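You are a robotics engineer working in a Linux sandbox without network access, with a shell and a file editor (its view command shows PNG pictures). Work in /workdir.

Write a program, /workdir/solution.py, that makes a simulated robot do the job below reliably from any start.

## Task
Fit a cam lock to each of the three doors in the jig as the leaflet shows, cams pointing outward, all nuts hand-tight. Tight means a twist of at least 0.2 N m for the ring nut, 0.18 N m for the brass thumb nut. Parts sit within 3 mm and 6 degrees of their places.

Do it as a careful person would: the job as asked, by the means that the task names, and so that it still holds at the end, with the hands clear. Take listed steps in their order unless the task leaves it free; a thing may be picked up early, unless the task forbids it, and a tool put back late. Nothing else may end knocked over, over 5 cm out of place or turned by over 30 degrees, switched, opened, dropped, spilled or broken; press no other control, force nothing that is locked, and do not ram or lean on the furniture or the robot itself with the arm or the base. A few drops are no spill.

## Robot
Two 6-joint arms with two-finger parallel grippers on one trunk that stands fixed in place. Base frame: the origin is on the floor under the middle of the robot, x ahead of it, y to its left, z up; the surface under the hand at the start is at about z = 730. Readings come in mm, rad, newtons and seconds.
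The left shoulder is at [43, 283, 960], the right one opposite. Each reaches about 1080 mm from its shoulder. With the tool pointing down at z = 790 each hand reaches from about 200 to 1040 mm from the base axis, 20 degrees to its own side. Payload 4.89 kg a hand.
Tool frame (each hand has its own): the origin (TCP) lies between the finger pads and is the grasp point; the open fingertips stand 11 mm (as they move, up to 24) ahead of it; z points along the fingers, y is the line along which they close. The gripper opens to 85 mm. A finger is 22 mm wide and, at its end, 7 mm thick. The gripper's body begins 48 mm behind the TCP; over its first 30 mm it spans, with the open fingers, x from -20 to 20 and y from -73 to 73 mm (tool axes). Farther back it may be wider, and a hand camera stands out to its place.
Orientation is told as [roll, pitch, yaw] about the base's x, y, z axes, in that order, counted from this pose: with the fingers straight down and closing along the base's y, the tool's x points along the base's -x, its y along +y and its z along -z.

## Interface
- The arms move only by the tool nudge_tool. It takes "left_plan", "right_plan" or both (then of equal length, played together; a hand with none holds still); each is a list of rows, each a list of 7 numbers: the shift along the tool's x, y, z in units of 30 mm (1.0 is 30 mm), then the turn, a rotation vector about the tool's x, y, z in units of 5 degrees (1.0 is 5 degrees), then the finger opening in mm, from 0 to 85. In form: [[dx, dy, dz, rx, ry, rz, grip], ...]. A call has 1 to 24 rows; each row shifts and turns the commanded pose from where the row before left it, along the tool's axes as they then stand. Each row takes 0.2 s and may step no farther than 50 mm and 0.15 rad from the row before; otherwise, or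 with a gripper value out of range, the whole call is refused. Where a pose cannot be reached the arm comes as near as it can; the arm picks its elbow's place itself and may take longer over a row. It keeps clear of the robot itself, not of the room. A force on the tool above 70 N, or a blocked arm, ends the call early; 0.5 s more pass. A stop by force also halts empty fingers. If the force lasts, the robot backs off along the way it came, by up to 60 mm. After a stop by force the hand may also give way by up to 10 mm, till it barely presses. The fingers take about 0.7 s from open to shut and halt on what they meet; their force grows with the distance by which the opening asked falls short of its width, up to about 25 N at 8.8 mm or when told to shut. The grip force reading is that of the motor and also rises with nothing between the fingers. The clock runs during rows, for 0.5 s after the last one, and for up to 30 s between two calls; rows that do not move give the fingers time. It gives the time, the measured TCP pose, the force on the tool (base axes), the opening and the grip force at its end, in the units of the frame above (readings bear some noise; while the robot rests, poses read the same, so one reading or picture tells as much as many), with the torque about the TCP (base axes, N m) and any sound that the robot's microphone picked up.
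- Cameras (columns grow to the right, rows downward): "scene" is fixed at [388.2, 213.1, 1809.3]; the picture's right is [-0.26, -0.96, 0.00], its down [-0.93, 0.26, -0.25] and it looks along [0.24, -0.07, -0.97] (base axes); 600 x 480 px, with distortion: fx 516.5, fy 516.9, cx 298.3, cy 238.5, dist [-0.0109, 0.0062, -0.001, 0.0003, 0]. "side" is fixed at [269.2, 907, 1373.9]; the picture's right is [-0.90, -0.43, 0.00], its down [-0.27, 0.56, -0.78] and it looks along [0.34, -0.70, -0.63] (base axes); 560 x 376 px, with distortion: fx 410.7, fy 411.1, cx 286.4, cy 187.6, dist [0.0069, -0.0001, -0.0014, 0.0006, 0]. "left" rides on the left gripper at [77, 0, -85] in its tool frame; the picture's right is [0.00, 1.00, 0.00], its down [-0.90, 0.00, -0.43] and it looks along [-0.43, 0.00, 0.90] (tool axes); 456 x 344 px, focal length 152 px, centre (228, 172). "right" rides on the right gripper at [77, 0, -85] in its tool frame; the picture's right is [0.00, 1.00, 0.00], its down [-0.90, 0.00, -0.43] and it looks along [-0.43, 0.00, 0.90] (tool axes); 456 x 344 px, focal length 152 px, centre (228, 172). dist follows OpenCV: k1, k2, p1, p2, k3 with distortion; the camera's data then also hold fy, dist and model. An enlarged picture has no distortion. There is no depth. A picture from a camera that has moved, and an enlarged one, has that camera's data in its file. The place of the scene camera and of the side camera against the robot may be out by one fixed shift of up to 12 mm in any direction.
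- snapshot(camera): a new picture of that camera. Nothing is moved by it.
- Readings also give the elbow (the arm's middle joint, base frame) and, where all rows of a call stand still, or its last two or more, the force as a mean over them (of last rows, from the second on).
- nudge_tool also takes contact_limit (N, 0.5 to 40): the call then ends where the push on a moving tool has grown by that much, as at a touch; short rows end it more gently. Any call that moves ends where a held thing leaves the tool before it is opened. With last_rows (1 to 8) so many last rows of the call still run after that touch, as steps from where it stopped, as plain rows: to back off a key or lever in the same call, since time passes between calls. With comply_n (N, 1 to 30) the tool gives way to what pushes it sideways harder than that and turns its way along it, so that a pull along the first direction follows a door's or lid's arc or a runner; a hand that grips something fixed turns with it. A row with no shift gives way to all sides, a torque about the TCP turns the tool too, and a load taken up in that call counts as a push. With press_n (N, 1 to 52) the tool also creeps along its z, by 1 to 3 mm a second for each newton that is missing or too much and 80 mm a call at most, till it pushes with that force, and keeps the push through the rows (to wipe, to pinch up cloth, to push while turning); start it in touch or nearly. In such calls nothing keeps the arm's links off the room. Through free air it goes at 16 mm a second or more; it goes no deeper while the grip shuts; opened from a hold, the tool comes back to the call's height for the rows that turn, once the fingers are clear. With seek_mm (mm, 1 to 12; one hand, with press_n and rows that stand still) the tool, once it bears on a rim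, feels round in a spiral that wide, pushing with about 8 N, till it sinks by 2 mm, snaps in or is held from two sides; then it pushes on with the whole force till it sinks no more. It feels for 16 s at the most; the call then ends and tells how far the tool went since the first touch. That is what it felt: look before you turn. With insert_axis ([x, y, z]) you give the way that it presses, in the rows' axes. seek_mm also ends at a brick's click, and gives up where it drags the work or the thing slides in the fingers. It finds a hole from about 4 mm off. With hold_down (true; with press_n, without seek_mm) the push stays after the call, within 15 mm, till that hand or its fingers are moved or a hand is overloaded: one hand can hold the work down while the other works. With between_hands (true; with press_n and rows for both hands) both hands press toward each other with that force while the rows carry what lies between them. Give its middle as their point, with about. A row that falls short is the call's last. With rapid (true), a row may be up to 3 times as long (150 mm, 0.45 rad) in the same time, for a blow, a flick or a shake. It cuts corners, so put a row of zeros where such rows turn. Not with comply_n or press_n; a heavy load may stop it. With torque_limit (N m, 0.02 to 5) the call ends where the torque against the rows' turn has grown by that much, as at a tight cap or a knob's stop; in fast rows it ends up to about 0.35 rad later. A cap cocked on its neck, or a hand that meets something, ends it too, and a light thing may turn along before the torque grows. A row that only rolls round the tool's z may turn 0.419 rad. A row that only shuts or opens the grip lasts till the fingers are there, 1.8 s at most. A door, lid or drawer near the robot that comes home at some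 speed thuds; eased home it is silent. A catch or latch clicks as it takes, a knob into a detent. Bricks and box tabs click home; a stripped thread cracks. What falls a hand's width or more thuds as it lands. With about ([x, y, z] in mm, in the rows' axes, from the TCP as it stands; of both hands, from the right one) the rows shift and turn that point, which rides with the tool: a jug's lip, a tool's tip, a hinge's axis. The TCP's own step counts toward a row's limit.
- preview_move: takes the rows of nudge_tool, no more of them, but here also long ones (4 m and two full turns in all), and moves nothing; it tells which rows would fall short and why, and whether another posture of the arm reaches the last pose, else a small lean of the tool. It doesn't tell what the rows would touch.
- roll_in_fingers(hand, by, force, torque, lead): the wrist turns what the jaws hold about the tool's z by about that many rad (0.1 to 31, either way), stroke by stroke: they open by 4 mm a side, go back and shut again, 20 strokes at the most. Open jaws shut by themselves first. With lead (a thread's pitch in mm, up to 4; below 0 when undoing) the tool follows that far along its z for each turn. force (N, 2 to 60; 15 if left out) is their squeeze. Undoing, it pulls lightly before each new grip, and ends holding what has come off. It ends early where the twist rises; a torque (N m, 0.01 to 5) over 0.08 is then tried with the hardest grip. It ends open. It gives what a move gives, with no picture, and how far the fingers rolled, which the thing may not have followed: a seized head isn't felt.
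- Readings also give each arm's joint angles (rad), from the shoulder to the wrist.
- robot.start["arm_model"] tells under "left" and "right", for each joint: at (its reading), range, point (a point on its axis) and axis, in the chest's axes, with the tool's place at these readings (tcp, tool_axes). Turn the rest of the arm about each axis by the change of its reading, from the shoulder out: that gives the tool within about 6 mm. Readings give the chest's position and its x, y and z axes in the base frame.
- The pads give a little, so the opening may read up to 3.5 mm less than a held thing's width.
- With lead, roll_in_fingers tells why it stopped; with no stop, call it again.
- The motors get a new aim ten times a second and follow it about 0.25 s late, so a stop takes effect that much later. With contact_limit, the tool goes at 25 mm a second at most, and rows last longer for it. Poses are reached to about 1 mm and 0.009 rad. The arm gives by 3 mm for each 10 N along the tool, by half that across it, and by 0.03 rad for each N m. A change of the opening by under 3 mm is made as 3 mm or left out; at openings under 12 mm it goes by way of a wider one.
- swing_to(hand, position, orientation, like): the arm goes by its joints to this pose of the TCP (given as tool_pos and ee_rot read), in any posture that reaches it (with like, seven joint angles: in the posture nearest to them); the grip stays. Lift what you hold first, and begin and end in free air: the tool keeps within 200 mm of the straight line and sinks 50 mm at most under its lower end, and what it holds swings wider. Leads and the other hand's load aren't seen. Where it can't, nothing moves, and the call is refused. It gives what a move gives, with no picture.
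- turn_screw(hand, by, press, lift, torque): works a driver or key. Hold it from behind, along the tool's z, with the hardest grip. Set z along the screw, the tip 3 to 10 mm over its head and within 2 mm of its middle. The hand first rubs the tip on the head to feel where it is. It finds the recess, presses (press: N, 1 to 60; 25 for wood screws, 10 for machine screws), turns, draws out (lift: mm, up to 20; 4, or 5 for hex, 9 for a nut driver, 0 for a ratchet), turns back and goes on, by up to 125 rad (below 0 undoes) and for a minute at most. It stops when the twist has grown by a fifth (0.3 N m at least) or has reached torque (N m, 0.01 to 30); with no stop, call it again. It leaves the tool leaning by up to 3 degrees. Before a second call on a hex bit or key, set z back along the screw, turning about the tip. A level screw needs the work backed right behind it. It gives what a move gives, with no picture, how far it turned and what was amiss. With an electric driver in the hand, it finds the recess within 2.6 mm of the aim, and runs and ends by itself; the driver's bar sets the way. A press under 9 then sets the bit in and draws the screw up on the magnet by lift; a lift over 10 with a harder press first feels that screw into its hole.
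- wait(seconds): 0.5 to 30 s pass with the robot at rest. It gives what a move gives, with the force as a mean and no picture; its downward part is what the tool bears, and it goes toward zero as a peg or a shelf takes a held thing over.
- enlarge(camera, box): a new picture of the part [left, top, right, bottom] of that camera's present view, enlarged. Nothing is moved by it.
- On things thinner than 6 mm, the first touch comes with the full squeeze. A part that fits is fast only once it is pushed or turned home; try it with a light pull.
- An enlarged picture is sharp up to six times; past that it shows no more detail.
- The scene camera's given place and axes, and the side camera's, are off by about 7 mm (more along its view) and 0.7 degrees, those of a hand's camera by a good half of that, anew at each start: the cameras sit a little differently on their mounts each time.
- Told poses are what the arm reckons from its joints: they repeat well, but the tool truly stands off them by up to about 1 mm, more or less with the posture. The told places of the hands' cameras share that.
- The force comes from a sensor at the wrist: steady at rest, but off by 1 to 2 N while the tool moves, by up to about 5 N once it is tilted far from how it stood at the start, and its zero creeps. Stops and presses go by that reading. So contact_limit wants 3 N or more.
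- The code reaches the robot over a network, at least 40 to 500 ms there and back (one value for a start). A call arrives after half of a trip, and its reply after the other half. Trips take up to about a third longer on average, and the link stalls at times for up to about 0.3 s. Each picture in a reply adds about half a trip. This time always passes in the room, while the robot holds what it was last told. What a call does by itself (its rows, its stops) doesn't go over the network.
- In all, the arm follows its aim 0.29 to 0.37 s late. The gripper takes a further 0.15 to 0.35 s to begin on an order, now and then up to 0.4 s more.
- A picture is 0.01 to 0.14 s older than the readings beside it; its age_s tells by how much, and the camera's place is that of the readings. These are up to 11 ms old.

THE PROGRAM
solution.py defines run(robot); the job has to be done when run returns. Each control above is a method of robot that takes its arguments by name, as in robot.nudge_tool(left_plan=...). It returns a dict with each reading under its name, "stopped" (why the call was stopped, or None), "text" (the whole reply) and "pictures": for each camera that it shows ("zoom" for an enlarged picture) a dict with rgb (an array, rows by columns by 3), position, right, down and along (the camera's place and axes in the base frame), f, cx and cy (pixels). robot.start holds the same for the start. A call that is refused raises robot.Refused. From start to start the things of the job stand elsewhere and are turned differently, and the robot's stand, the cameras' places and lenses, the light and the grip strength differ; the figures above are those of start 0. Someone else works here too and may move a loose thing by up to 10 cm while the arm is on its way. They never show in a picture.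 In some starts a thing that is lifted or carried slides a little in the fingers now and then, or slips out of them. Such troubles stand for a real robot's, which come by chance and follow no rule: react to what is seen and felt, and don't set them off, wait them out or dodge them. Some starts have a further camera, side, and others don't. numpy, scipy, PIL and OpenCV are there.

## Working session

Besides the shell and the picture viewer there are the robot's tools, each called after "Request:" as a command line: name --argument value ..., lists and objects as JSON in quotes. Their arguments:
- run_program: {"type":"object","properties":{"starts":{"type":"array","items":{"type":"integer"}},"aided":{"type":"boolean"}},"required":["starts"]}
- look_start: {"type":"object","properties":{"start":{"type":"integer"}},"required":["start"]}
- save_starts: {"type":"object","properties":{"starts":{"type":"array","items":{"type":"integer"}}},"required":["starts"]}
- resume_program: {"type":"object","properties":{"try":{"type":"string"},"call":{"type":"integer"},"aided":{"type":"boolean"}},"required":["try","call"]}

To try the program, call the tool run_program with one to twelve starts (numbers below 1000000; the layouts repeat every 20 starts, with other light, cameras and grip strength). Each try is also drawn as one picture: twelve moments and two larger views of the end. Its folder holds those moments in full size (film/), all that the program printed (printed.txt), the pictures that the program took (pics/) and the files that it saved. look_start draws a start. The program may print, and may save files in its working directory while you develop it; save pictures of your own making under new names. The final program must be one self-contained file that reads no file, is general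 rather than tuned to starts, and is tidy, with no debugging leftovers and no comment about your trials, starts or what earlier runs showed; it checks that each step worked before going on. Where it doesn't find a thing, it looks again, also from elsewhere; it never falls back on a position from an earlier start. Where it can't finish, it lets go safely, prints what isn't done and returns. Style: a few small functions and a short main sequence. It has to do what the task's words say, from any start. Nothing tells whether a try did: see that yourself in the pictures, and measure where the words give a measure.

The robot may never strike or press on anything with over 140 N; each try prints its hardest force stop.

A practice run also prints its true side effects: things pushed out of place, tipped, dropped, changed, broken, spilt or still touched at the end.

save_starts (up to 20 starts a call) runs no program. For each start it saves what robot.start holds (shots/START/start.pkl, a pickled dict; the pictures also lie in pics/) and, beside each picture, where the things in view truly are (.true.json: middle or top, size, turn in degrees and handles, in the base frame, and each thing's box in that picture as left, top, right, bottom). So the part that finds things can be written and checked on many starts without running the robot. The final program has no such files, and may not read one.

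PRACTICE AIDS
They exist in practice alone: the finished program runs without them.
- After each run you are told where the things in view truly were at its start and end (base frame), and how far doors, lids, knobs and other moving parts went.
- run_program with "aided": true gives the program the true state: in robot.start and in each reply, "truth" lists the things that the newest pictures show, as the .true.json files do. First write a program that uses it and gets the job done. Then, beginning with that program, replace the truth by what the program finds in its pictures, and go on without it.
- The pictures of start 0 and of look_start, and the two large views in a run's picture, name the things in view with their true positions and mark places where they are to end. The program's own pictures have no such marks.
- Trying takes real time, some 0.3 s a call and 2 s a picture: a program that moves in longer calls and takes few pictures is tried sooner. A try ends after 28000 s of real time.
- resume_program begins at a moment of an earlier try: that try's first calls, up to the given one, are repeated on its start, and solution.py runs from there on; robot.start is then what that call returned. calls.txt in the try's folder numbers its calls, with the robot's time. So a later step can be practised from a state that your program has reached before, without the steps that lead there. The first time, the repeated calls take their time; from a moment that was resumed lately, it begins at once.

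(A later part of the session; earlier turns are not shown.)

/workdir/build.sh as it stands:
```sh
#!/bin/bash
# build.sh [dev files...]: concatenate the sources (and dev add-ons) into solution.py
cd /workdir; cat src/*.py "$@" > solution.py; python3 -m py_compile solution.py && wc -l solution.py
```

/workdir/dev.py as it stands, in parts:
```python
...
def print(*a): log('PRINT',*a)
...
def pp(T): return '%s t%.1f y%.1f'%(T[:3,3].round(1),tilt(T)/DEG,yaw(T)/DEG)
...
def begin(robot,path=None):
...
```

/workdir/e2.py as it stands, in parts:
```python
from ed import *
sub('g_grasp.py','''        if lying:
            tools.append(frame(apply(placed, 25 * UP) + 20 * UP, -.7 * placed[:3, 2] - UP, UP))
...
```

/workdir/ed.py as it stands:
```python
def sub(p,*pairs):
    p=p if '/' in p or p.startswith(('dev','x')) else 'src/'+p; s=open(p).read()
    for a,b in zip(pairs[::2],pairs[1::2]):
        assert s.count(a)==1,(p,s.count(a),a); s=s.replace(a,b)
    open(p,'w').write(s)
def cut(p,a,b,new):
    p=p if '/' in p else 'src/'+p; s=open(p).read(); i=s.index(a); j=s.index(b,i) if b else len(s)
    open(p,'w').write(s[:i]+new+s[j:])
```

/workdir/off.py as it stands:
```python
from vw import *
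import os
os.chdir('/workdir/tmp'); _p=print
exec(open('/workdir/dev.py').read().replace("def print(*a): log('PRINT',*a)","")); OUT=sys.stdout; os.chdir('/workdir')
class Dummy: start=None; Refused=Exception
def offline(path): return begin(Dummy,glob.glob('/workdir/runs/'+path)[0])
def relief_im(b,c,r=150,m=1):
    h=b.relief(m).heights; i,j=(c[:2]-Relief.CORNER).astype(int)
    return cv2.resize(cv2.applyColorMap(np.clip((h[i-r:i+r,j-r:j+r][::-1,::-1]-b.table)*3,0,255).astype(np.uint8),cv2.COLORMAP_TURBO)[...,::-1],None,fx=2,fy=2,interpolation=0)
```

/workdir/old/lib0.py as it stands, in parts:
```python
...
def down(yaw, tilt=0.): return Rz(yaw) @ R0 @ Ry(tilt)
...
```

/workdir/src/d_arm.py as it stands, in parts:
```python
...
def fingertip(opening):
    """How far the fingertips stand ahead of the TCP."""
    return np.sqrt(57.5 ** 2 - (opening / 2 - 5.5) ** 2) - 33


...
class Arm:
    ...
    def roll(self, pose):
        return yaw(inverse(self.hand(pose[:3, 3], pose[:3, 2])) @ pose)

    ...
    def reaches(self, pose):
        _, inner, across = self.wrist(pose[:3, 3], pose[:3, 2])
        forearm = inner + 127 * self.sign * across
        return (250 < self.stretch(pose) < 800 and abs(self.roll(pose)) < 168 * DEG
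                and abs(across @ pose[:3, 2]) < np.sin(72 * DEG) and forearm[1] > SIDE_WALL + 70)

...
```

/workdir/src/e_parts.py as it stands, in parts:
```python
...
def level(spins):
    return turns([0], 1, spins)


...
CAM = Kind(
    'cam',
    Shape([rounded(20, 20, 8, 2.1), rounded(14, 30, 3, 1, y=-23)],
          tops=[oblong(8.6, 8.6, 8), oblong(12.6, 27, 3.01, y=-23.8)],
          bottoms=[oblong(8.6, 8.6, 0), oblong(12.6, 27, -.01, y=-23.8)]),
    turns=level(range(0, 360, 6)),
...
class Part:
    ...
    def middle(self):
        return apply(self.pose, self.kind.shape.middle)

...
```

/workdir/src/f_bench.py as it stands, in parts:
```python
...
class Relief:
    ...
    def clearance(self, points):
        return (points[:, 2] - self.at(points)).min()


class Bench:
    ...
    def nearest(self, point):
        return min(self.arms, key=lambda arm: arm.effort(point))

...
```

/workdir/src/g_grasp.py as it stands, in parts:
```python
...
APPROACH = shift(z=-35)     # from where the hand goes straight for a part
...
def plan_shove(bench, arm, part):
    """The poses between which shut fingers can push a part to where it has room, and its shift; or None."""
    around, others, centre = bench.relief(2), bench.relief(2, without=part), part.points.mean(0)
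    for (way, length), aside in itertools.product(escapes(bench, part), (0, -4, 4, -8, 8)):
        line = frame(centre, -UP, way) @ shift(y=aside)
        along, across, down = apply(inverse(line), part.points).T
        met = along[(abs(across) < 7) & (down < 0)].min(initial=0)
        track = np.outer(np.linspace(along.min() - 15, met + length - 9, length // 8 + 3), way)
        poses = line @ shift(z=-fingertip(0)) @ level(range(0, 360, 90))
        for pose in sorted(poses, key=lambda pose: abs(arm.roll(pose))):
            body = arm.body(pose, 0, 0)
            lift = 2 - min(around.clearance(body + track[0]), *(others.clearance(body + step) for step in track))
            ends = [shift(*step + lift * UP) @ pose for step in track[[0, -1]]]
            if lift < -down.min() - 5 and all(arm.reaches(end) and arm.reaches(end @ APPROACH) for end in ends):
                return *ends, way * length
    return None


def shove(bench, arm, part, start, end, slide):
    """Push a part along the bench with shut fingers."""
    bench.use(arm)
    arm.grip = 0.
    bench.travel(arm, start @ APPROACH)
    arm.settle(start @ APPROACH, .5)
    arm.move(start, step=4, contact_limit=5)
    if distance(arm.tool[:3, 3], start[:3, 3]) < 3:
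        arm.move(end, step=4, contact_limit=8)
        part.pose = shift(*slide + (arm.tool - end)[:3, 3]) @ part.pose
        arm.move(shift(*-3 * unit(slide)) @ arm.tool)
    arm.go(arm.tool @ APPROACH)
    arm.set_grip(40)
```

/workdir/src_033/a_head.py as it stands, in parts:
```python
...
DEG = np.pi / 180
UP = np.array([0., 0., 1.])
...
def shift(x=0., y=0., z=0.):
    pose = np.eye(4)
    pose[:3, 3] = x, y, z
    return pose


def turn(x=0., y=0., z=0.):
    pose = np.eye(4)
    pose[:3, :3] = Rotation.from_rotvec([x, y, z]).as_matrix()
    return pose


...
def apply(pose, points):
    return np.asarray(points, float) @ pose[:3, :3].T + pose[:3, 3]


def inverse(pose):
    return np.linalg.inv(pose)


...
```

```bash
cd /workdir && grep -v "plan .* None" runs/037_start140/out.txt | awk '$1>=100 && $1<=142 || $1>=325 && $1<=343 || $1>=416 && $1<=432 || $1>600' | cut -c1-190 | head -100; ls runs/037_start140/ runs/037_start140/film | head -50
```

```text
100 201 locate cam [ 712.8 -164.8  741.2] t2.7 y71.1 | true d[ 0.2 -0.2  0.8] y71.0 t0 [0.48]
100 201 shove plan right ['[ 742.1 -148.6  763.7] t180.0 y-140.0', '[ 674.7 -205.1  763.7] t180.0 y-140.0']
106 223 shoved cam [ 663.  -207.2  741.3] t2.7 y71.1 | true d[20.  14.2 -3.3] y75.0 t25
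112 230 locate cam [ 682.9 -192.8  736.6] t26.3 y74.2 | true d[ 0.1 -0.2  1.4] y75.0 t25 [0.42]
112 230 shove plan right ['[ 675.7 -160.3  763.7] t180.0 y-170.0', '[ 681.8 -194.6  763.7] t180.0 y-170.0']
119 249 shoved cam [ 687.2 -218.1  737.1] t26.3 y74.2 | true d[-4.2 24.1 -3.1] y84.0 t0
125 256 locate cam [ 682.7 -193.8  733.3] t2.6 y84.5 | true d[ 0.3 -0.2  0.7] y84.0 t0 [0.5]
125 256 shove plan right ['[ 723.1 -194.3  756.7] t180.0 y-170.0', '[ 581.2 -219.3  756.7] t180.0 y-170.0']
136 294 shoved cam [ 549.8 -217.1  733.9] t2.6 y84.5 | true d[70.2 13.1  0.1] y40.0 t0
142 301 locate cam NONE [0.11]
142 301 PRINT the cam is not where it was seen
325 624 locate cam [ 619.9 -203.9  733.3] t1.2 y39.6 | true d[ 0.1 -0.1  0.7] y40.0 t0 [0.44]
325 624 shove plan right ['[ 645.3 -196.4  756.7] t180.0 y-150.0', '[ 590.2 -228.2  756.7] t180.0 y-150.0']
335 650 shoved cam [ 571.5 -232.3  733.4] t1.2 y39.6 | true d[48.5 27.3  0.6] y40.0 t0
343 667 locate cam NONE [0.08]
343 667 PRINT the cam is not where it was seen
416 800 locate cam [ 620.  -204.   733.1] t1.1 y39.6 | true d[ 0.  -1.   0.9] y40.0 t0 [0.45]
416 800 shove plan right ['[ 645.3 -196.5  756.7] t180.0 y-150.0', '[ 590.4 -228.2  756.7] t180.0 y-150.0']
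426 826 shoved cam [ 571.9 -231.2  733. ] t1.1 y39.6 | true d[48.1 26.2  1. ] y40.0 t0
432 833 locate cam NONE [0.11]
432 833 PRINT the cam is not where it was seen
601 1160 locate cam [ 682.9 -160.9  740.8] t2.9 y-90.3 | true d[ 0.1 -1.1  1.2] y-90.0 t0 [0.47]
602 1160 survey 15 missing [] bad []
608 1168 locate cam [ 682.8 -161.1  741.1] t3.5 y-90.1 | true d[ 0.2 -0.9  0.9] y-90.0 t0 [0.47]
608 1168 shove plan right ['[ 643.8 -169.1  763.7] t180.0 y-90.0', '[ 774.9 -169.1  763.7] t180.0 y-90.0']
615 1201 shoved cam [ 808.7 -161.5  741.7] t3.5 y-90.1 | true d[-26.7   0.5   0.3] y-90.0 t21
621 1210 locate cam NONE [0.24]
621 1210 PRINT the cam is not where it was seen
666 1289 locate cam [696.1 -79.3 747.8] t2.8 y-90.2 | true d[-0.1 -0.7  1.2] y-90.0 t0 [0.5]
673 1305 locate lock barrel [697.8  67.3 738.3] t100.2 y-87.1 | true d[ 0.2 -0.3 -0.3] y-79.0 t100 [0.4]
680 1322 locate cam [695.8 -17.1 747.9] t1.5 y-90.4 | true d[ 0.2 -0.9  1.1] y-90.0 t0 [0.48]
686 1331 locate cam [ 781.3 -160.5  741.9] t21.4 y-89.7 | true d[ 0.7 -0.5  0.1] y-90.0 t21 [0.43]
687 1331 survey 15 missing [] bad []
693 1340 locate cam [ 781.7 -160.5  741.5] t21.3 y-89.7 | true d[ 0.3 -0.5  0.5] y-90.0 t21 [0.44]
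693 1340 plan right open 32 lean 0 slant 21 roll 8 tip [0.  0.  3.5]
698 1352 picked [ 804.1 -159.9  758. ] F[-0.9 -0.1  0.7] T[-0.03 -0.13  0.02] w19.8/43
700 1354 hold [-0.17  0.04  0.13] [-0.    0.75 -0.  ] [0.29, 0.32] w 19.8
700 1354 PRINT fetched at attempt 2
700 1354 ===== drop 2 [ 17.25 -17.66   2.  ] 12.83
747 1434 locate cam [696.  -79.2 747.8] t3.0 y-90.5 | true d[-0.  -0.8  1.2] y-90.0 t0 [0.48]
754 1451 locate lock barrel [697.7  67.2 738.6] t100.3 y-82.3 | true d[ 0.3 -0.2 -0.6] y-79.0 t100 [0.41]
761 1468 locate cam [695.8 -17.2 748.1] t1.3 y-90.1 | true d[ 0.2 -0.8  0.9] y-90.0 t0 [0.49]
767 1477 locate cam [ 678.5 -161.4  740.9] t3.5 y-78.4 | true d[-0.5 -0.6  1.1] y-78.0 t0 [0.45]
768 1477 survey 15 missing [] bad []
774 1485 locate cam [ 678.2 -161.4  741.1] t3.2 y-78.4 | true d[-0.2 -0.6  0.9] y-78.0 t0 [0.45]
774 1485 shove plan right ['[ 638.6 -169.1  763.7] t180.0 y-90.0', '[ 781.3 -169.1  763.7] t180.0 y-90.0']
785 1524 shoved cam [ 814.6 -162.2  740.4] t3.2 y-78.4 | true d[-7.6  0.2 -6.4] y-78.0 t0
791 1533 locate cam [ 806.9 -161.3  733. ] t3.0 y-78.6 | true d[ 0.1 -0.7  1. ] y-78.0 t0 [0.45]
791 1533 plan right open 32 lean 0 slant 3 roll -1 tip [0.  0.  2.5]
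797 1545 picked [ 819.6 -156.6  755.9] F[-0.3  0.3  0. ] T[-0.04 -0.08  0.04] w19.8/43
799 1548 hold [0.12 0.18 0.16] [-0.01  0.39  0.01] [0.32, 0.36] w 19.8
799 1548 PRINT fetched at attempt 1
799 1548 ===== drop 3 [19.21  4.28  2.  ] 8.43
846 1632 locate cam [695.9 -79.1 747.9] t3.0 y-90.3 | true d[ 0.1 -0.9  1.1] y-90.0 t0 [0.48]
853 1648 locate lock barrel [698.   67.2 737.6] t100.0 y-94.8 | true d[ 0.  -0.2  0.4] y-79.0 t100 [0.37]
860 1665 locate cam [695.8 -17.1 747.8] t1.7 y-90.0 | true d[ 0.2 -0.9  1.2] y-90.0 t0 [0.49]
866 1674 locate cam [ 700.2 -163.1  740.8] t3.2 y-82.7 | true d[-0.2 -0.9  1.2] y-82.0 t0 [0.47]
867 1674 survey 15 missing [] bad []
873 1683 locate cam [ 700.2 -162.9  740.9] t3.5 y-82.8 | true d[-0.2 -1.1  1.1] y-82.0 t0 [0.47]
873 1683 shove plan right ['[ 739.5 -150.4  763.7] t180.0 y-150.0', '[ 643.2 -205.9  763.7] t180.0 y-150.0']
884 1714 shoved cam [ 609.2 -214.7  740.9] t3.5 y-82.8 | true d[33.8 21.7 -6.9] y-86.0 t0
890 1722 locate cam NONE [0.32]
890 1722 PRINT the cam is not where it was seen
935 1800 locate cam [695.8 -79.1 748.2] t2.9 y-90.2 | true d[ 0.2 -0.9  0.8] y-90.0 t0 [0.49]
942 1816 locate lock barrel [697.7  67.2 738.5] t100.1 y-77.5 | true d[ 0.3 -0.2 -0.5] y-79.0 t100 [0.39]
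949 1833 locate cam [696.  -17.1 747.8] t1.6 y-90.1 | true d[ 0.  -0.9  1.2] y-90.0 t0 [0.49]
955 1842 locate cam [ 643.4 -192.6  733. ] t3.2 y-86.7 | true d[-0.4 -0.4  1. ] y-86.0 t0 [0.44]
955 1842 locate ring nut [ 626.8 -141.2  742.2] t2.9 y29.5 | true d[ 0.2 -0.8 -0.2] y-90.0 t0 [0.56]
956 1842 survey 15 missing [] bad []
962 1852 locate cam [ 643.6 -192.8  732.7] t3.5 y-86.5 | true d[-0.6 -0.2  1.3] y-86.0 t0 [0.46]
962 1852 shove plan right ['[ 683.  -196.7  755.7] t180.0 y180.0', '[ 542.  -196.7  755.7] t180.0 y180.0']
970 1886 shoved cam [ 509.1 -192.1  733.8] t3.5 y-86.5 | true d[-2.1  0.1  0.2] y-90.0 t0
976 1893 locate cam [ 507.4 -191.   732.7] t3.0 y-90.5 | true d[-0.4 -1.   1.3] y-90.0 t0 [0.44]
976 1893 plan right open 32 lean 0 slant 3 roll 14 tip [0.  0.  3.5]
984 1909 picked [ 521.2 -190.   756.3] F[-1.1  0.9 -0.1] T[-0.14 -0.13  0.04] w19.8/43
986 1912 hold [-0.11  0.04 -0.07] [-0.   -0.1  -0.03] [0.32, 0.35] w 19.8
986 1912 PRINT fetched at attempt 2
988 1919   > nudge_tool {'contact_limit': 4} ['stopped in row 11 (right hand): CONTACT']
990 1923 put down cam [ 486.4 -222.5  733.5] t0.1 y-80.1 | true d[-0.4 -0.5  0.5] y-80.0 t0
runs/037_start140/:
calls.txt
film
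film.png
out.txt
pics
printed.txt
solution.py
state_63.pkl
views.pkl

runs/037_start140/film:
00_0s.png
01_59s.png
02_112s.png
03_208s.png
04_335s.png
05_529s.png
06_738s.png
07_881s.png
08_1062s.png
09_1333s.png
10_1643s.png
11_1927s.png
```

View /workdir/runs/037_start140/film.png

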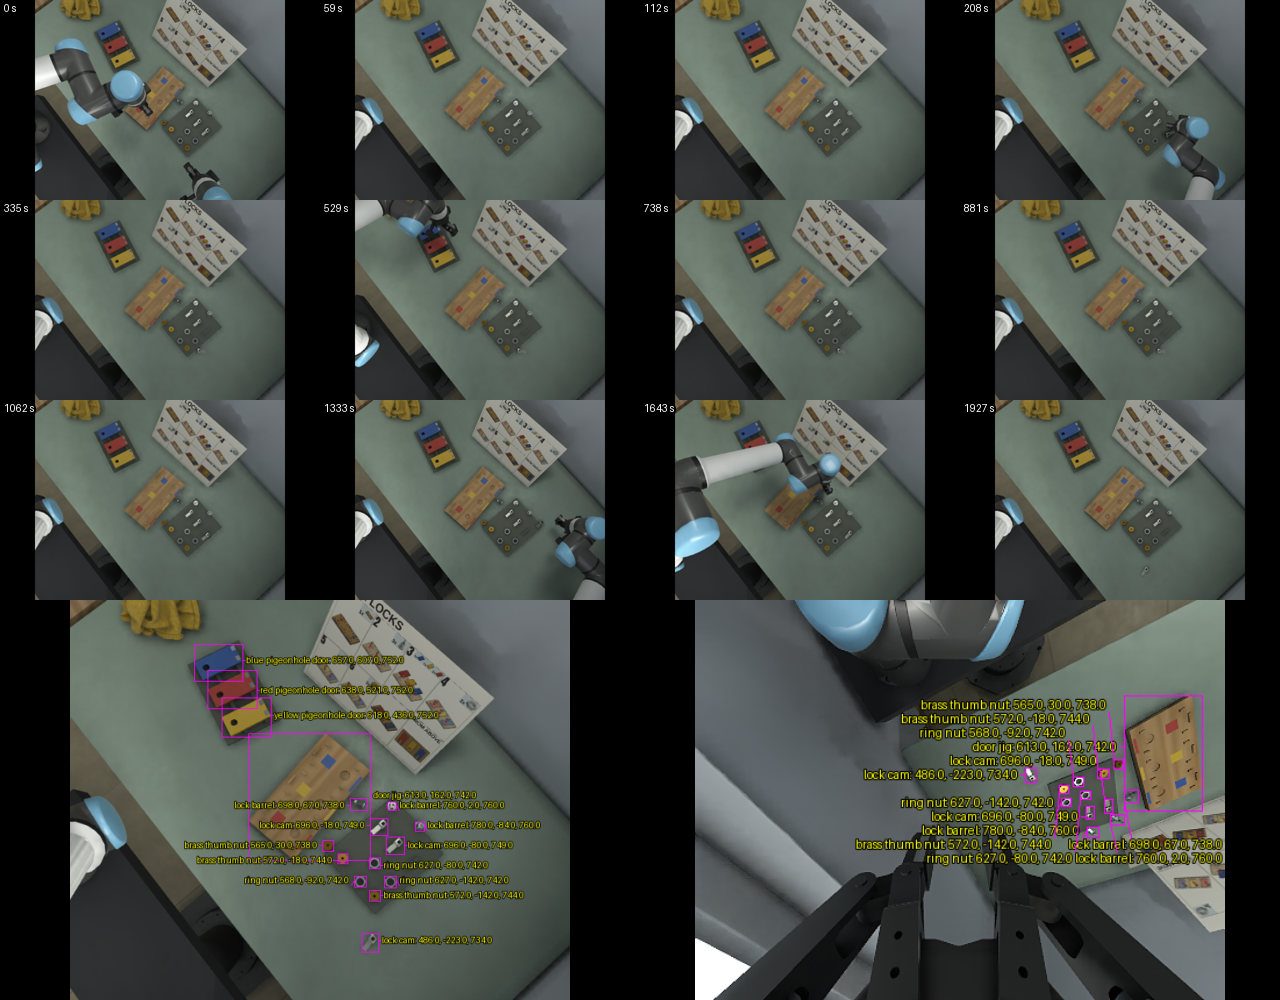

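```bash
cd /workdir && python3 - <<'E'
from ed import *
cut('g_grasp.py','''        along, across, down = apply(inverse(line), part.points).T''','''def shove(''','''        along, across, down = apply(inverse(line), part.points).T
        met = (abs(across) < 6) & (down < -2)
        if not met.any():
            continue
        track = np.outer(np.linspace(along.min() - 15, along[met].min() + length - 9, length // 8 + 3), way)
        poses = line @ shift(z=-fingertip(0)) @ level(range(0, 360, 90))
        for pose in sorted(poses, key=lambda pose: abs(arm.roll(pose))):
            body = arm.body(pose, 0, 0)
            lift = 2 - min(around.clearance(body + track[0]), *(others.clearance(body + step) for step in track))
            ends = [shift(*step + lift * UP) @ pose for step in track[[0, -1]]]
            if lift < -down[met].min() - 5 and all(arm.reaches(end) and arm.reaches(end @ APPROACH) for end in ends):
                return *ends, way * length
    return None


''')
E
./build.sh && awk 'length>120{print FILENAME": "FNR}' src/*.py; cat > t71.py <<'E'
import off
from off import *
off.log=lambda *a:None
b=begin(Dummy,'runs/037_start140/state_63.pkl'); cam=min((p for p in b.loose if p.kind is CAM),key=lambda p:p.middle[1]); arm=b.arms[0]
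for mid,y in [((712.8,-164.8,741.2),71),((682.7,-193.8,733.3),84.5),((620,-204,733.5),40),((682.8,-161,741.1),-90),((678.2,-161.4,741.1),-78),((700,-163,741),-83),((643.6,-192.8,733),-86)]:
    cam.pose=shift(*mid)@turn(z=y*DEG)@shift(*-CAM.shape.middle); t0=time.time(); w=plan_shove(b,arm,cam)
    print(mid,y,'boss',cam.pose[:3,3],w and [pp(x) for x in w[:2]],round(time.time()-t0,1))
for p in b.loose:
    t0=time.time(); w=plan_shove(b,b.nearest(p.middle),p); print(p.kind.name,p.middle,w and [pp(x) for x in w[:2]],round(time.time()-t0,1))
E
OMP_NUM_THREADS=1 timeout 550 python3 t71.py
```

```text
1648 solution.py
(712.8, -164.8, 741.2) 71 boss [ 699.55 -160.24  737.21] ['[ 744.9 -149.3  763.7] t180.0 y-150.0', '[ 680.6 -186.4  763.7] t180.0 y-150.0'] 2.5
(682.7, -193.8, 733.3) 84.5 boss [ 668.75 -192.46  729.3 ] ['[ 643.1 -197.6  755.7] t180.0 y-180.0', '[ 784.1 -197.6  755.7] t180.0 y-180.0'] 8.0
(620, -204, 733.5) 40 boss [ 610.99 -193.26  729.5 ] ['[ 648.5 -196.1  756.7] t180.0 y-160.0', '[ 556.6 -229.5  756.7] t180.0 y-160.0'] 2.1
(682.8, -161, 741.1) -90 boss [ 696.82 -161.    737.11] ['[ 643.9 -169.   763.7] t180.0 y-90.0', '[ 812.9 -169.   763.7] t180.0 y-90.0'] 7.7
(678.2, -161.4, 741.1) -78 boss [ 691.91 -158.49  737.11] ['[ 638.5 -169.   763.7] t180.0 y-90.0', '[ 808.8 -169.   763.7] t180.0 y-90.0'] 7.9
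(700, -163, 741) -83 boss [ 713.91 -161.29  737.  ] ['[ 739.3 -150.4  763.7] t180.0 y-150.0', '[ 668.6 -191.2  763.7] t180.0 y-150.0'] 3.6
(643.6, -192.8, 733) -86 boss [ 657.58 -191.82  729.  ] ['[ 683.1 -196.7  755.7] t180.0 y180.0', '[ 542.1 -196.7  755.7] t180.0 y180.0'] 8.6
door [637.68 520.99 750.46] ['[712.9 507.9 772.8] t180.0 y170.0', '[573.  532.5 772.8] t180.0 y170.0'] 0.5
door [618.3  435.52 750.46] ['[694.  464.7 772.8] t180.0 y110.0', '[556.  414.5 772.8] t180.0 y110.0'] 2.0
door [656.95 606.48 750.46] ['[713.4 549.  772.8] t180.0 y-140.0', '[621.2 658.9 772.8] t180.0 y-140.0'] 2.5
ring nut [626.71 -79.78 743.73] ['[ 616.5 -108.   763.7] t180.0 y160.0', '[627.2 -78.5 763.7] t180.0 y160.0'] 0.5
ring nut [ 626.68 -141.93  744.61] ['[ 645.9 -119.   763.7] t180.0 y-130.0', '[ 593.9 -181.   763.7] t180.0 y-130.0'] 0.5
cam [ 643.6 -192.8  733. ] ['[ 683.1 -196.7  755.7] t180.0 y180.0', '[ 542.1 -196.7  755.7] t180.0 y180.0'] 8.9
cam [696.29 -79.88 742.8 ] None 0.5
lock barrel [779.65 -83.58 759.53] ['[753.1 -83.6 765.8] t180.0 y-180.0', '[786.7 -83.6 765.8] t180.0 y-180.0'] 0.5
thumb nut [ 571.75 -142.48  743.96] ['[ 597.9 -129.5  763.7] t180.0 y-170.0', '[ 567.2 -134.9  763.7] t180.0 y-170.0'] 0.5
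ring nut [567.46 -91.86 743.66] ['[ 589.1 -113.3  763.7] t180.0 y120.0', '[573.3 -86.1 763.7] t180.0 y120.0'] 0.6
cam [696.25 -17.6  743.09] None 0.5
lock barrel [759.46   2.47 759.53] ['[746.2 -20.6 777.8] t180.0 y150.0', '[763.    8.5 777.8] t180.0 y150.0'] 0.6
lock barrel [696.22  66.78 746.57] ['[716.8  83.9 768.8] t180.0 y140.0', '[694.4  57.2 768.8] t180.0 y140.0'] 0.5
thumb nut [571.57 -17.65 743.62] ['[543.5 -17.6 763.7] t180.0 y-180.0', '[574.5 -17.6 763.7] t180.0 y-180.0'] 0.5
thumb nut [563.82  32.25 743.53] ['[535.8  32.2 756.7] t180.0 y-180.0', '[566.9  32.2 756.7] t180.0 y-180.0'] 0.5
```

```bash
cd /workdir && python3 - <<'E'
from ed import *
sub('g_grasp.py','met = (abs(across) < 6) & (down < -2)','met = (abs(across) < 2) & (down < -2)')
E
./build.sh; OMP_NUM_THREADS=1 timeout 550 python3 t71.py | head -9; cat src/b_cam.py src/c_vision.py
```

```text
1648 solution.py
(712.8, -164.8, 741.2) 71 boss [ 699.55 -160.24  737.21] ['[ 744.9 -149.3  763.7] t180.0 y-150.0', '[ 676.7 -188.7  763.7] t180.0 y-150.0'] 2.2
(682.7, -193.8, 733.3) 84.5 boss [ 668.75 -192.46  729.3 ] ['[ 643.1 -197.6  755.7] t180.0 y-180.0', '[ 784.1 -197.6  755.7] t180.0 y-180.0'] 7.3
(620, -204, 733.5) 40 boss [ 610.99 -193.26  729.5 ] ['[ 580.  -197.   755.7] t180.0 y-110.0', '[ 670.  -229.7  755.7] t180.0 y-110.0'] 2.5
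(682.8, -161, 741.1) -90 boss [ 696.82 -161.    737.11] ['[ 643.9 -169.   763.7] t180.0 y-90.0', '[ 812.9 -169.   763.7] t180.0 y-90.0'] 6.5
(678.2, -161.4, 741.1) -78 boss [ 691.91 -158.49  737.11] ['[ 638.5 -169.   763.7] t180.0 y-90.0', '[ 809.6 -169.   763.7] t180.0 y-90.0'] 7.4
(700, -163, 741) -83 boss [ 713.91 -161.29  737.  ] ['[ 739.3 -150.4  763.7] t180.0 y-150.0', '[ 667.  -192.1  763.7] t180.0 y-150.0'] 3.2
(643.6, -192.8, 733) -86 boss [ 657.58 -191.82  729.  ] ['[ 683.1 -196.7  755.7] t180.0 y180.0', '[ 542.  -196.7  755.7] t180.0 y180.0'] 7.4
door [637.68 520.99 750.46] ['[712.9 507.9 772.8] t180.0 y170.0', '[572.8 532.6 772.8] t180.0 y170.0'] 0.5
door [618.3  435.52 750.46] ['[694.  464.7 772.8] t180.0 y110.0', '[549.7 412.2 772.8] t180.0 y110.0'] 1.9


# ---------------------------------------------------------------- cameras

def blur(image, sigma):
    return cv2.GaussianBlur(image.astype(np.float32), (0, 0), sigma)


def picture_pose(picture):
    return frame(picture['position'], np.array(picture['along']), np.array(picture['right']))


class Camera:
    """A fixed camera, or the one on an arm's hand. fix corrects its told pose."""

    def __init__(self, robot, name, arm=None):
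        self.robot, self.name, self.arm, self.fix = robot, name, arm, np.eye(4)
        picture = robot.start['pictures'][name]
        self.f, self.centre = picture['f'], np.array([picture['cx'], picture['cy']])
        self.size = np.array(picture['rgb'].shape[1::-1])
        self.mounts = []
        self.told(picture)

    @property
    def carrier(self):
        return self.arm.tool if self.arm else np.eye(4)

    def told(self, picture):
        """The told pose of a picture, steadied by the arm's own reading."""
        self.mounts.append(inverse(self.carrier) @ picture_pose(picture))
        return self.carrier @ mean_pose([self.mounts[-1], mean_pose(self.mounts)])

    def look(self, point, radius):
        """An enlarged view of what lies within radius of the point."""
        seen = apply(inverse(self.carrier @ mean_pose(self.mounts) @ self.fix), point)
        half = self.size / self.size[1] * np.clip(radius * self.f / seen[2], self.size[1] / 12, self.size[1] / 2 - 1)
        middle = np.clip(seen[:2] / seen[2] * self.f + self.centre, half, self.size - half)
        box = [int(round(x)) for x in (*(middle - half), *(middle + half))]
        return View(self.robot.enlarge(camera=self.name, box=box)['pictures']['zoom'], self)


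class View:
    """A picture, its edges and the camera that took it."""

    OPPONENT = np.array([[.33, .34, .33], [1., -1., 0.], [-.5, -.5, 1.]], np.float32)

    def __init__(self, picture, camera):
        self.camera, self.told, self.rgb = camera, camera.told(picture), picture['rgb']
        self.f, self.centre = picture['f'], np.array([picture['cx'], picture['cy']]) - .5
        self.blinds = camera.arm.blinds() if camera.arm else []
        down, right = np.gradient(blur(self.rgb @ self.OPPONENT.T, 1.1), axis=(0, 1))
        self.edges = ((right + 1j * down) ** 2).sum(2).astype(np.complex64)     # edge directions, doubled
        self.floor = max(4 * np.median(np.sqrt(np.abs(self.edges))), 1.)

    @property
    def pose(self):
        return self.told @ self.camera.fix

    def pixels(self, seen):
        return seen[..., :2] / seen[..., 2:] * self.f + self.centre

    def project(self, points):
        return self.pixels(apply(inverse(self.pose), points))

    def ray(self, pixels):
        flat = (np.asarray(pixels) - self.centre) / self.f
        return unit(np.concatenate([flat, np.ones_like(flat[..., :1])], -1) @ self.pose[:3, :3].T)

    def on_plane(self, pixels, z):
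        eye, ray = self.pose[:3, 3], self.ray(pixels)
        return eye + ray * (z - eye[2]) / ray[..., 2:]

    def scale(self, point):
        """mm per pixel at the point."""
        return apply(inverse(self.pose), point)[2] / self.f

    def inside(self, pixels, margin=3):
        return ((pixels > margin) & (pixels < np.array(self.rgb.shape[1::-1]) - margin)).all(-1)

    def outline(self, shape, seen, shown):
        """Pixels and edge normals (complex) of the shown points of a shape at the pose seen by the camera."""
        points = apply(seen, shape.points[shown])
        pixels = self.pixels(points)
        along = (self.pixels(points + shape.tangents[shown] @ seen[:3, :3].T * .1) - pixels) @ [1, 1j]
        length = np.abs(along) + 1e-9
        return pixels, 1j * along / length, shape.lengths[shown] * length * points[:, 2] / self.f * 10

    def match(self, shape, seen, reach, others=()):
        """For each visible point of the shape, the picture's edge that suits it best within reach."""
        pose = self.pose @ seen
        shown = np.flatnonzero(shape.visible(inverse(seen)[:3, 3]))
        for planes in (*self.blinds, *others):
            shown = shown[~hidden(apply(pose, shape.points[shown]), self.pose[:3, 3], planes)]
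        pixels, normals, lengths = self.outline(shape, seen, shown)
        keep = self.inside(pixels)
        shown, pixels, normals, lengths = shown[keep], pixels[keep], normals[keep], lengths[keep]
        scale = apply(seen, shape.points[shown])[:, 2] / self.f
        reach = max(reach * self.f / apply(seen, shape.middle)[2], 1.5)
        offsets = np.linspace(-reach - 1, reach + 1, 2 * int(reach + 2) + 1)
        line = (pixels @ [1, 1j])[:, None] + normals[:, None] * offsets
        edges = ndimage.map_coordinates(self.edges, [line.imag, line.real], order=1, mode='nearest')
        agree = (edges * normals[:, None].conj() ** 2).real
        size = np.sqrt(np.maximum(agree, 0))
        before, at, after = size[:, :-2], size[:, 1:-1], size[:, 2:]
        merit = at / (at + self.floor) * (agree / (np.abs(edges) + 1e-6))[:, 1:-1] ** 4 * (at >= before) * (at >= after)
        bend = np.maximum(4 * at - 2 * before - 2 * after, 1e-6)
        peak = offsets[1:-1] + np.diff(offsets)[0] * (after - before) / bend
        near = np.exp(-(peak / reach) ** 2)
        best = np.arange(len(shown)), (merit * near * (at + 1e-6) ** .15).argmax(1)
        normals = np.c_[normals.real, normals.imag]
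        return Match(shape.points[shown], pixels + normals * peak[best][:, None] * (merit[best] > 0)[:, None],
                     normals * scale[:, None], lengths, merit[best], (merit * near)[best])

    def erase(self, points):
        """Blank out the edges of a thing that is known."""
        mask = np.zeros(self.edges.shape, np.uint8)
        cv2.fillConvexPoly(mask, cv2.convexHull(np.rint(self.project(points)).astype(np.int32)), 1)
        self.edges[ndimage.binary_dilation(mask, iterations=3)] = 0

    def sharp_edges(self, least=0.):
        size = np.sqrt(np.abs(self.edges))
        sharp = np.maximum(size - .7 * blur(size, 2.5) - least * self.floor, 0)
        return sharp / (sharp + self.floor / 2), np.angle(self.edges)

    def responses(self, scale, cell):
        """Maps of how well the picture shows a sharp edge in each of 12 directions, a cell to the pixel."""
        strength, angle = self.sharp_edges()
        maps = []
        for k in range(12):
            answer = blur(strength * np.exp(4 * (np.cos(angle - k * np.pi / 6) - 1)), .7 * cell / scale)
            answer = cv2.resize(answer, None, fx=scale / cell, fy=scale / cell, interpolation=cv2.INTER_AREA)
            maps.append(answer - .7 * blur(answer, 3))
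        return np.array(maps)

    def crowding(self, point):
        """A map of where edges of many directions crowd together, as on a small part near the point."""
        (strength, angle), scale = self.sharp_edges(.25), self.scale(point)
        every, *one_way = (blur(strength * share, 7 / scale) for share in (1, np.cos(angle), np.sin(angle)))
        return (every - np.hypot(*one_way)) / scale

    def spots(self, point):
        """The places at the point's height where a small part may lie."""
        crowd = self.crowding(point)
        peaks = np.argwhere((crowd == ndimage.maximum_filter(crowd, int(16 / self.scale(point)))) & (crowd > .17))
        return self.on_plane(peaks[:, ::-1], point[2])

    def colours(self):
        """Hue in degrees, saturation and brightness of each pixel."""
        return cv2.split(cv2.cvtColor(blur(self.rgb, .7) / 255, cv2.COLOR_RGB2HSV))

    def colours_at(self, point, radius):
        rows, columns = np.indices(self.rgb.shape[:2])
        near = distance(np.dstack([columns, rows]), self.project(point)) < radius / self.scale(point)
        return [channel[near] for channel in self.colours]

    def blobs(self, hue, within, saturation, z):
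        """Area and middle of each patch of a colour, taken to lie at the height z."""
        hues, saturations, _ = self.colours
        mask = (np.abs(wrap(hues - hue, 360)) < within) & (saturations > saturation)
        _, _, stats, middles = cv2.connectedComponentsWithStats(ndimage.binary_opening(mask).astype(np.uint8))
        points = self.on_plane(middles[1:], z)
        return [(area * self.scale(point) ** 2, point) for area, point in zip(stats[1:, 4], points)]


@dataclass
class Match:
    """Points of a shape, each with the edge in a picture that suits it and how well it does."""
    points: np.ndarray
    pixels: np.ndarray
    normals: np.ndarray
    lengths: np.ndarray
    merit: np.ndarray
    support: np.ndarray


# ---------------------------------------------------------------- shapes and their poses in pictures

CLOSE = (1, .7, .5, .4)         # how far from a shape's edges those of a picture are sought, round by round
NEAR = (2, 1.5, *CLOSE)


def hidden(points, eye, planes):
    """Which points a convex solid, given by its planes, hides from the eye."""
    height = points @ planes[:, :3].T + planes[:, 3] + .05
    rate = (eye - points) @ planes[:, :3].T
    cross = -height / np.where(np.abs(rate) < 1e-9, 1e-9, rate)
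    enter = np.where(rate < -1e-9, cross, 0).max(1, initial=0)
    return enter < np.where(rate >= -1e-9, cross, 1).min(1, initial=1)


def sphere(count):
    """Points spread evenly over the unit sphere."""
    z = (2 * np.arange(count) + 1) / count - 1
    angle = np.arange(count) * np.pi * (3 - 5 ** .5)
    return np.c_[np.sqrt(1 - z * z) * np.cos(angle), np.sqrt(1 - z * z) * np.sin(angle), z]


def disc(radius, z, sides=32, flat=np.inf):
    """The corners of a level polygon, cut off at x = -flat and flat."""
    angle = (np.arange(sides) + .5) * 2 * np.pi / sides
    return np.c_[np.clip(radius * np.cos(angle), -flat, flat), radius * np.sin(angle), np.full(sides, z)]


def oblong(width, length, z, x=0., y=0.):
    return np.array([[x + a * width / 2, y + b * length / 2, z] for a, b in ((-1, -1), (1, -1), (1, 1), (-1, 1))])


def rounded(width, length, height, radius, y=0.):
    """The corners of a block with rounded edges."""
    ball = np.vstack([disc(radius * np.cos(a) + .001, radius * np.sin(a), 12) for a in np.linspace(-90, 90, 7) * DEG])
    return [corner + ball for z in (radius, height - radius)
            for corner in oblong(width - 2 * radius, length - 2 * radius, z, y=y)]


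class Shape:
    """Points on the edges of a thing made of convex solids, with closed lines on its top or bottom faces."""

    EYES = sphere(400)

    def __init__(self, solids, tops=(), bottoms=(), spacing=1.):
        edges, self.solids, self.corners, self.cache = [], [], [np.vstack(solid) for solid in solids], {}
        for corners in self.corners:
            hull = ConvexHull(corners)
            self.solids.append(np.unique(hull.equations.round(6), axis=0))
            for face, k in itertools.product(range(len(hull.simplices)), range(3)):
                normals = hull.equations[[face, hull.neighbors[face, k]], :3]
                if face < hull.neighbors[face, k] and normals[0] @ normals[1] < .9999:
                    edges.append((*corners[np.delete(hull.simplices[face], k)], *normals, normals[0] @ normals[1] < .8))
        for lines, normal in ((tops, UP), (bottoms, -UP)):
            edges += [(a, b, normal, normal, True) for line in lines for a, b in zip(line, np.roll(line, 1, 0))]
        rows = []
        for a, b, left, right, crease in edges:
            count = int(np.ceil(distance(a, b) / spacing))
            rows += [(a + (b - a) * (k + .5) / count, unit(b - a), distance(a, b) / count, left, right, crease)
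                     for k in range(count)]
        self.points, self.tangents, self.lengths, self.left, self.right, self.crease = map(np.array, zip(*rows))
        self.middle = (self.points.min(0) + self.points.max(0)) / 2
        self.radius = distance(self.points, self.middle).max()

    def visible(self, eye):
        left, right = (((eye - self.points) * normals).sum(1) > 0 for normals in (self.left, self.right))
        shown = np.where(self.crease, left | right, left ^ right)
        for planes in self.solids:
            shown[shown] = ~hidden(self.points[shown], eye, planes)
        return shown

    def roughly_visible(self, eye):
        k = (self.EYES @ (eye - self.middle)).argmax()
        if k not in self.cache:
            self.cache[k] = np.flatnonzero(self.visible(self.middle + self.EYES[k] * 1000))
        return self.cache[k]

    def planes(self, pose):
        return [planes @ inverse(pose) for planes in self.solids]


def search(shape, views, turns, centre, extent, cell=1., count=6):
    """The best few poses of a shape among these turns, with its middle within extent of centre."""
    places = np.array(list(itertools.product(*[np.arange(-e, e + .01, cell) for e in extent]))) + centre
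    poses = [shift(*centre) @ rotation @ shift(*-shape.middle) for rotation in turns]
    total = np.zeros((len(turns), len(places)), np.float32)
    for view in views:
        scale = view.scale(centre)
        offsets = np.rint((view.project(places) - view.project(centre)) * scale / cell).astype(int)
        low, span = offsets.min(0), np.ptp(offsets, axis=0) + 1
        pad = int(np.abs(offsets).max()) + 2
        maps = np.pad(view.responses(scale, cell), ((0, 0), (pad, pad), (pad, pad)))
        windows = np.lib.stride_tricks.sliding_window_view(maps, span[::-1], axis=(1, 2))
        camera = inverse(view.pose)
        for row, pose in zip(total, poses):
            seen = camera @ pose
            pixels, normals, lengths = view.outline(shape, seen, shape.roughly_visible(-seen[:3, 3] @ seen[:3, :3]))
            keep = view.inside(pixels)
            x, y = (np.rint((pixels[keep] + .5) * scale / cell - .5).astype(int) + pad + low).T
            direction = np.rint(np.angle(normals[keep]) * 12 / np.pi).astype(int) % 12
            _, same, counts = np.unique(np.ravel_multi_index((direction, y, x), maps.shape), False, True, True)
            weights = np.minimum(lengths[keep], cell / counts[same])        # edges that coincide count once
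            answer = np.tensordot(weights.astype(np.float32), windows[direction, y, x], 1)
            row += answer[tuple((offsets - low).T[::-1])] / np.sqrt(weights.sum() + lengths[~keep].sum())
    found = []
    for k in np.argsort(-total.max(1)):
        pose = shift(*places[total[k].argmax()] - centre) @ poses[k]
        if all(pose[:3, 2] @ other[:3, 2] < .97 or distance(pose[:3, 3], other[:3, 3]) > 3 * cell for other in found):
            found.append(pose)
        if len(found) == count:
            break
    return found


def align(shape, views, seen, spread, reaches, others=()):
    """The numbers x, expected within spread of zero, at which the poses seen(x) lay the shape on the views' edges."""
    x, spread = np.zeros(len(spread)), np.array(spread, float)
    for reach in reaches:
        matches = [view.match(shape, pose, reach, others) for view, pose in zip(views, seen(x))]
        weight = np.concatenate([match.lengths * match.merit for match in matches]) / .6 ** 2

        def misfit(x):
            return np.concatenate([((view.pixels(apply(pose, match.points)) - match.pixels) * match.normals).sum(1)
                                   for view, pose, match in zip(views, seen(x), matches)])
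        errors = misfit(x)
        slopes = np.array([(misfit(x + step) - errors) / 1e-4 for step in np.eye(len(x)) * 1e-4]).T
        change = np.zeros(len(x))
        for _ in range(4):
            trust = weight / (1 + ((errors + slopes @ change) / (reach / 3)) ** 2)
            change = -np.linalg.solve(slopes.T * trust @ slopes + np.diag(spread ** -2),
                                      slopes.T * trust @ errors + x / spread ** 2)
        x += change
    return x


def refine(shape, views, pose, spread=(4, 4, 4, .2, .2, .3), reaches=NEAR, others=(), axes=None):
    """The pose near this one that suits the views best. spread: likely shifts and turns, in axes or else its own."""
    axes = pose if axes is None else axes
    pivot = frame(apply(pose, shape.middle), axes[:3, 2], axes[:3, 0])
    cameras, rest = [inverse(view.pose) for view in views], inverse(pivot) @ pose

    def moved(x):
        return pivot @ shift(*x[:3]) @ turn(*x[3:]) @ rest
    return moved(align(shape, views, lambda x: cameras @ moved(x), spread, reaches, others))


def support(shape, views, pose, others=(), reach=.4):
    """The share of the shape's visible edges that the views bear out."""
    matches = [view.match(shape, inverse(view.pose) @ pose, reach, others) for view in views]
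    return sum(match.lengths @ match.support for match in matches) / (sum(match.lengths.sum() for match in matches) + 5)
```

```bash
cd /workdir && ./build.sh && rm -rf src_038 && cp -r src src_038 && cp solution.py tmp/solution_038.py && grep -c "DEV\|truth" solution.py
```

```text
1648 solution.py
0
```

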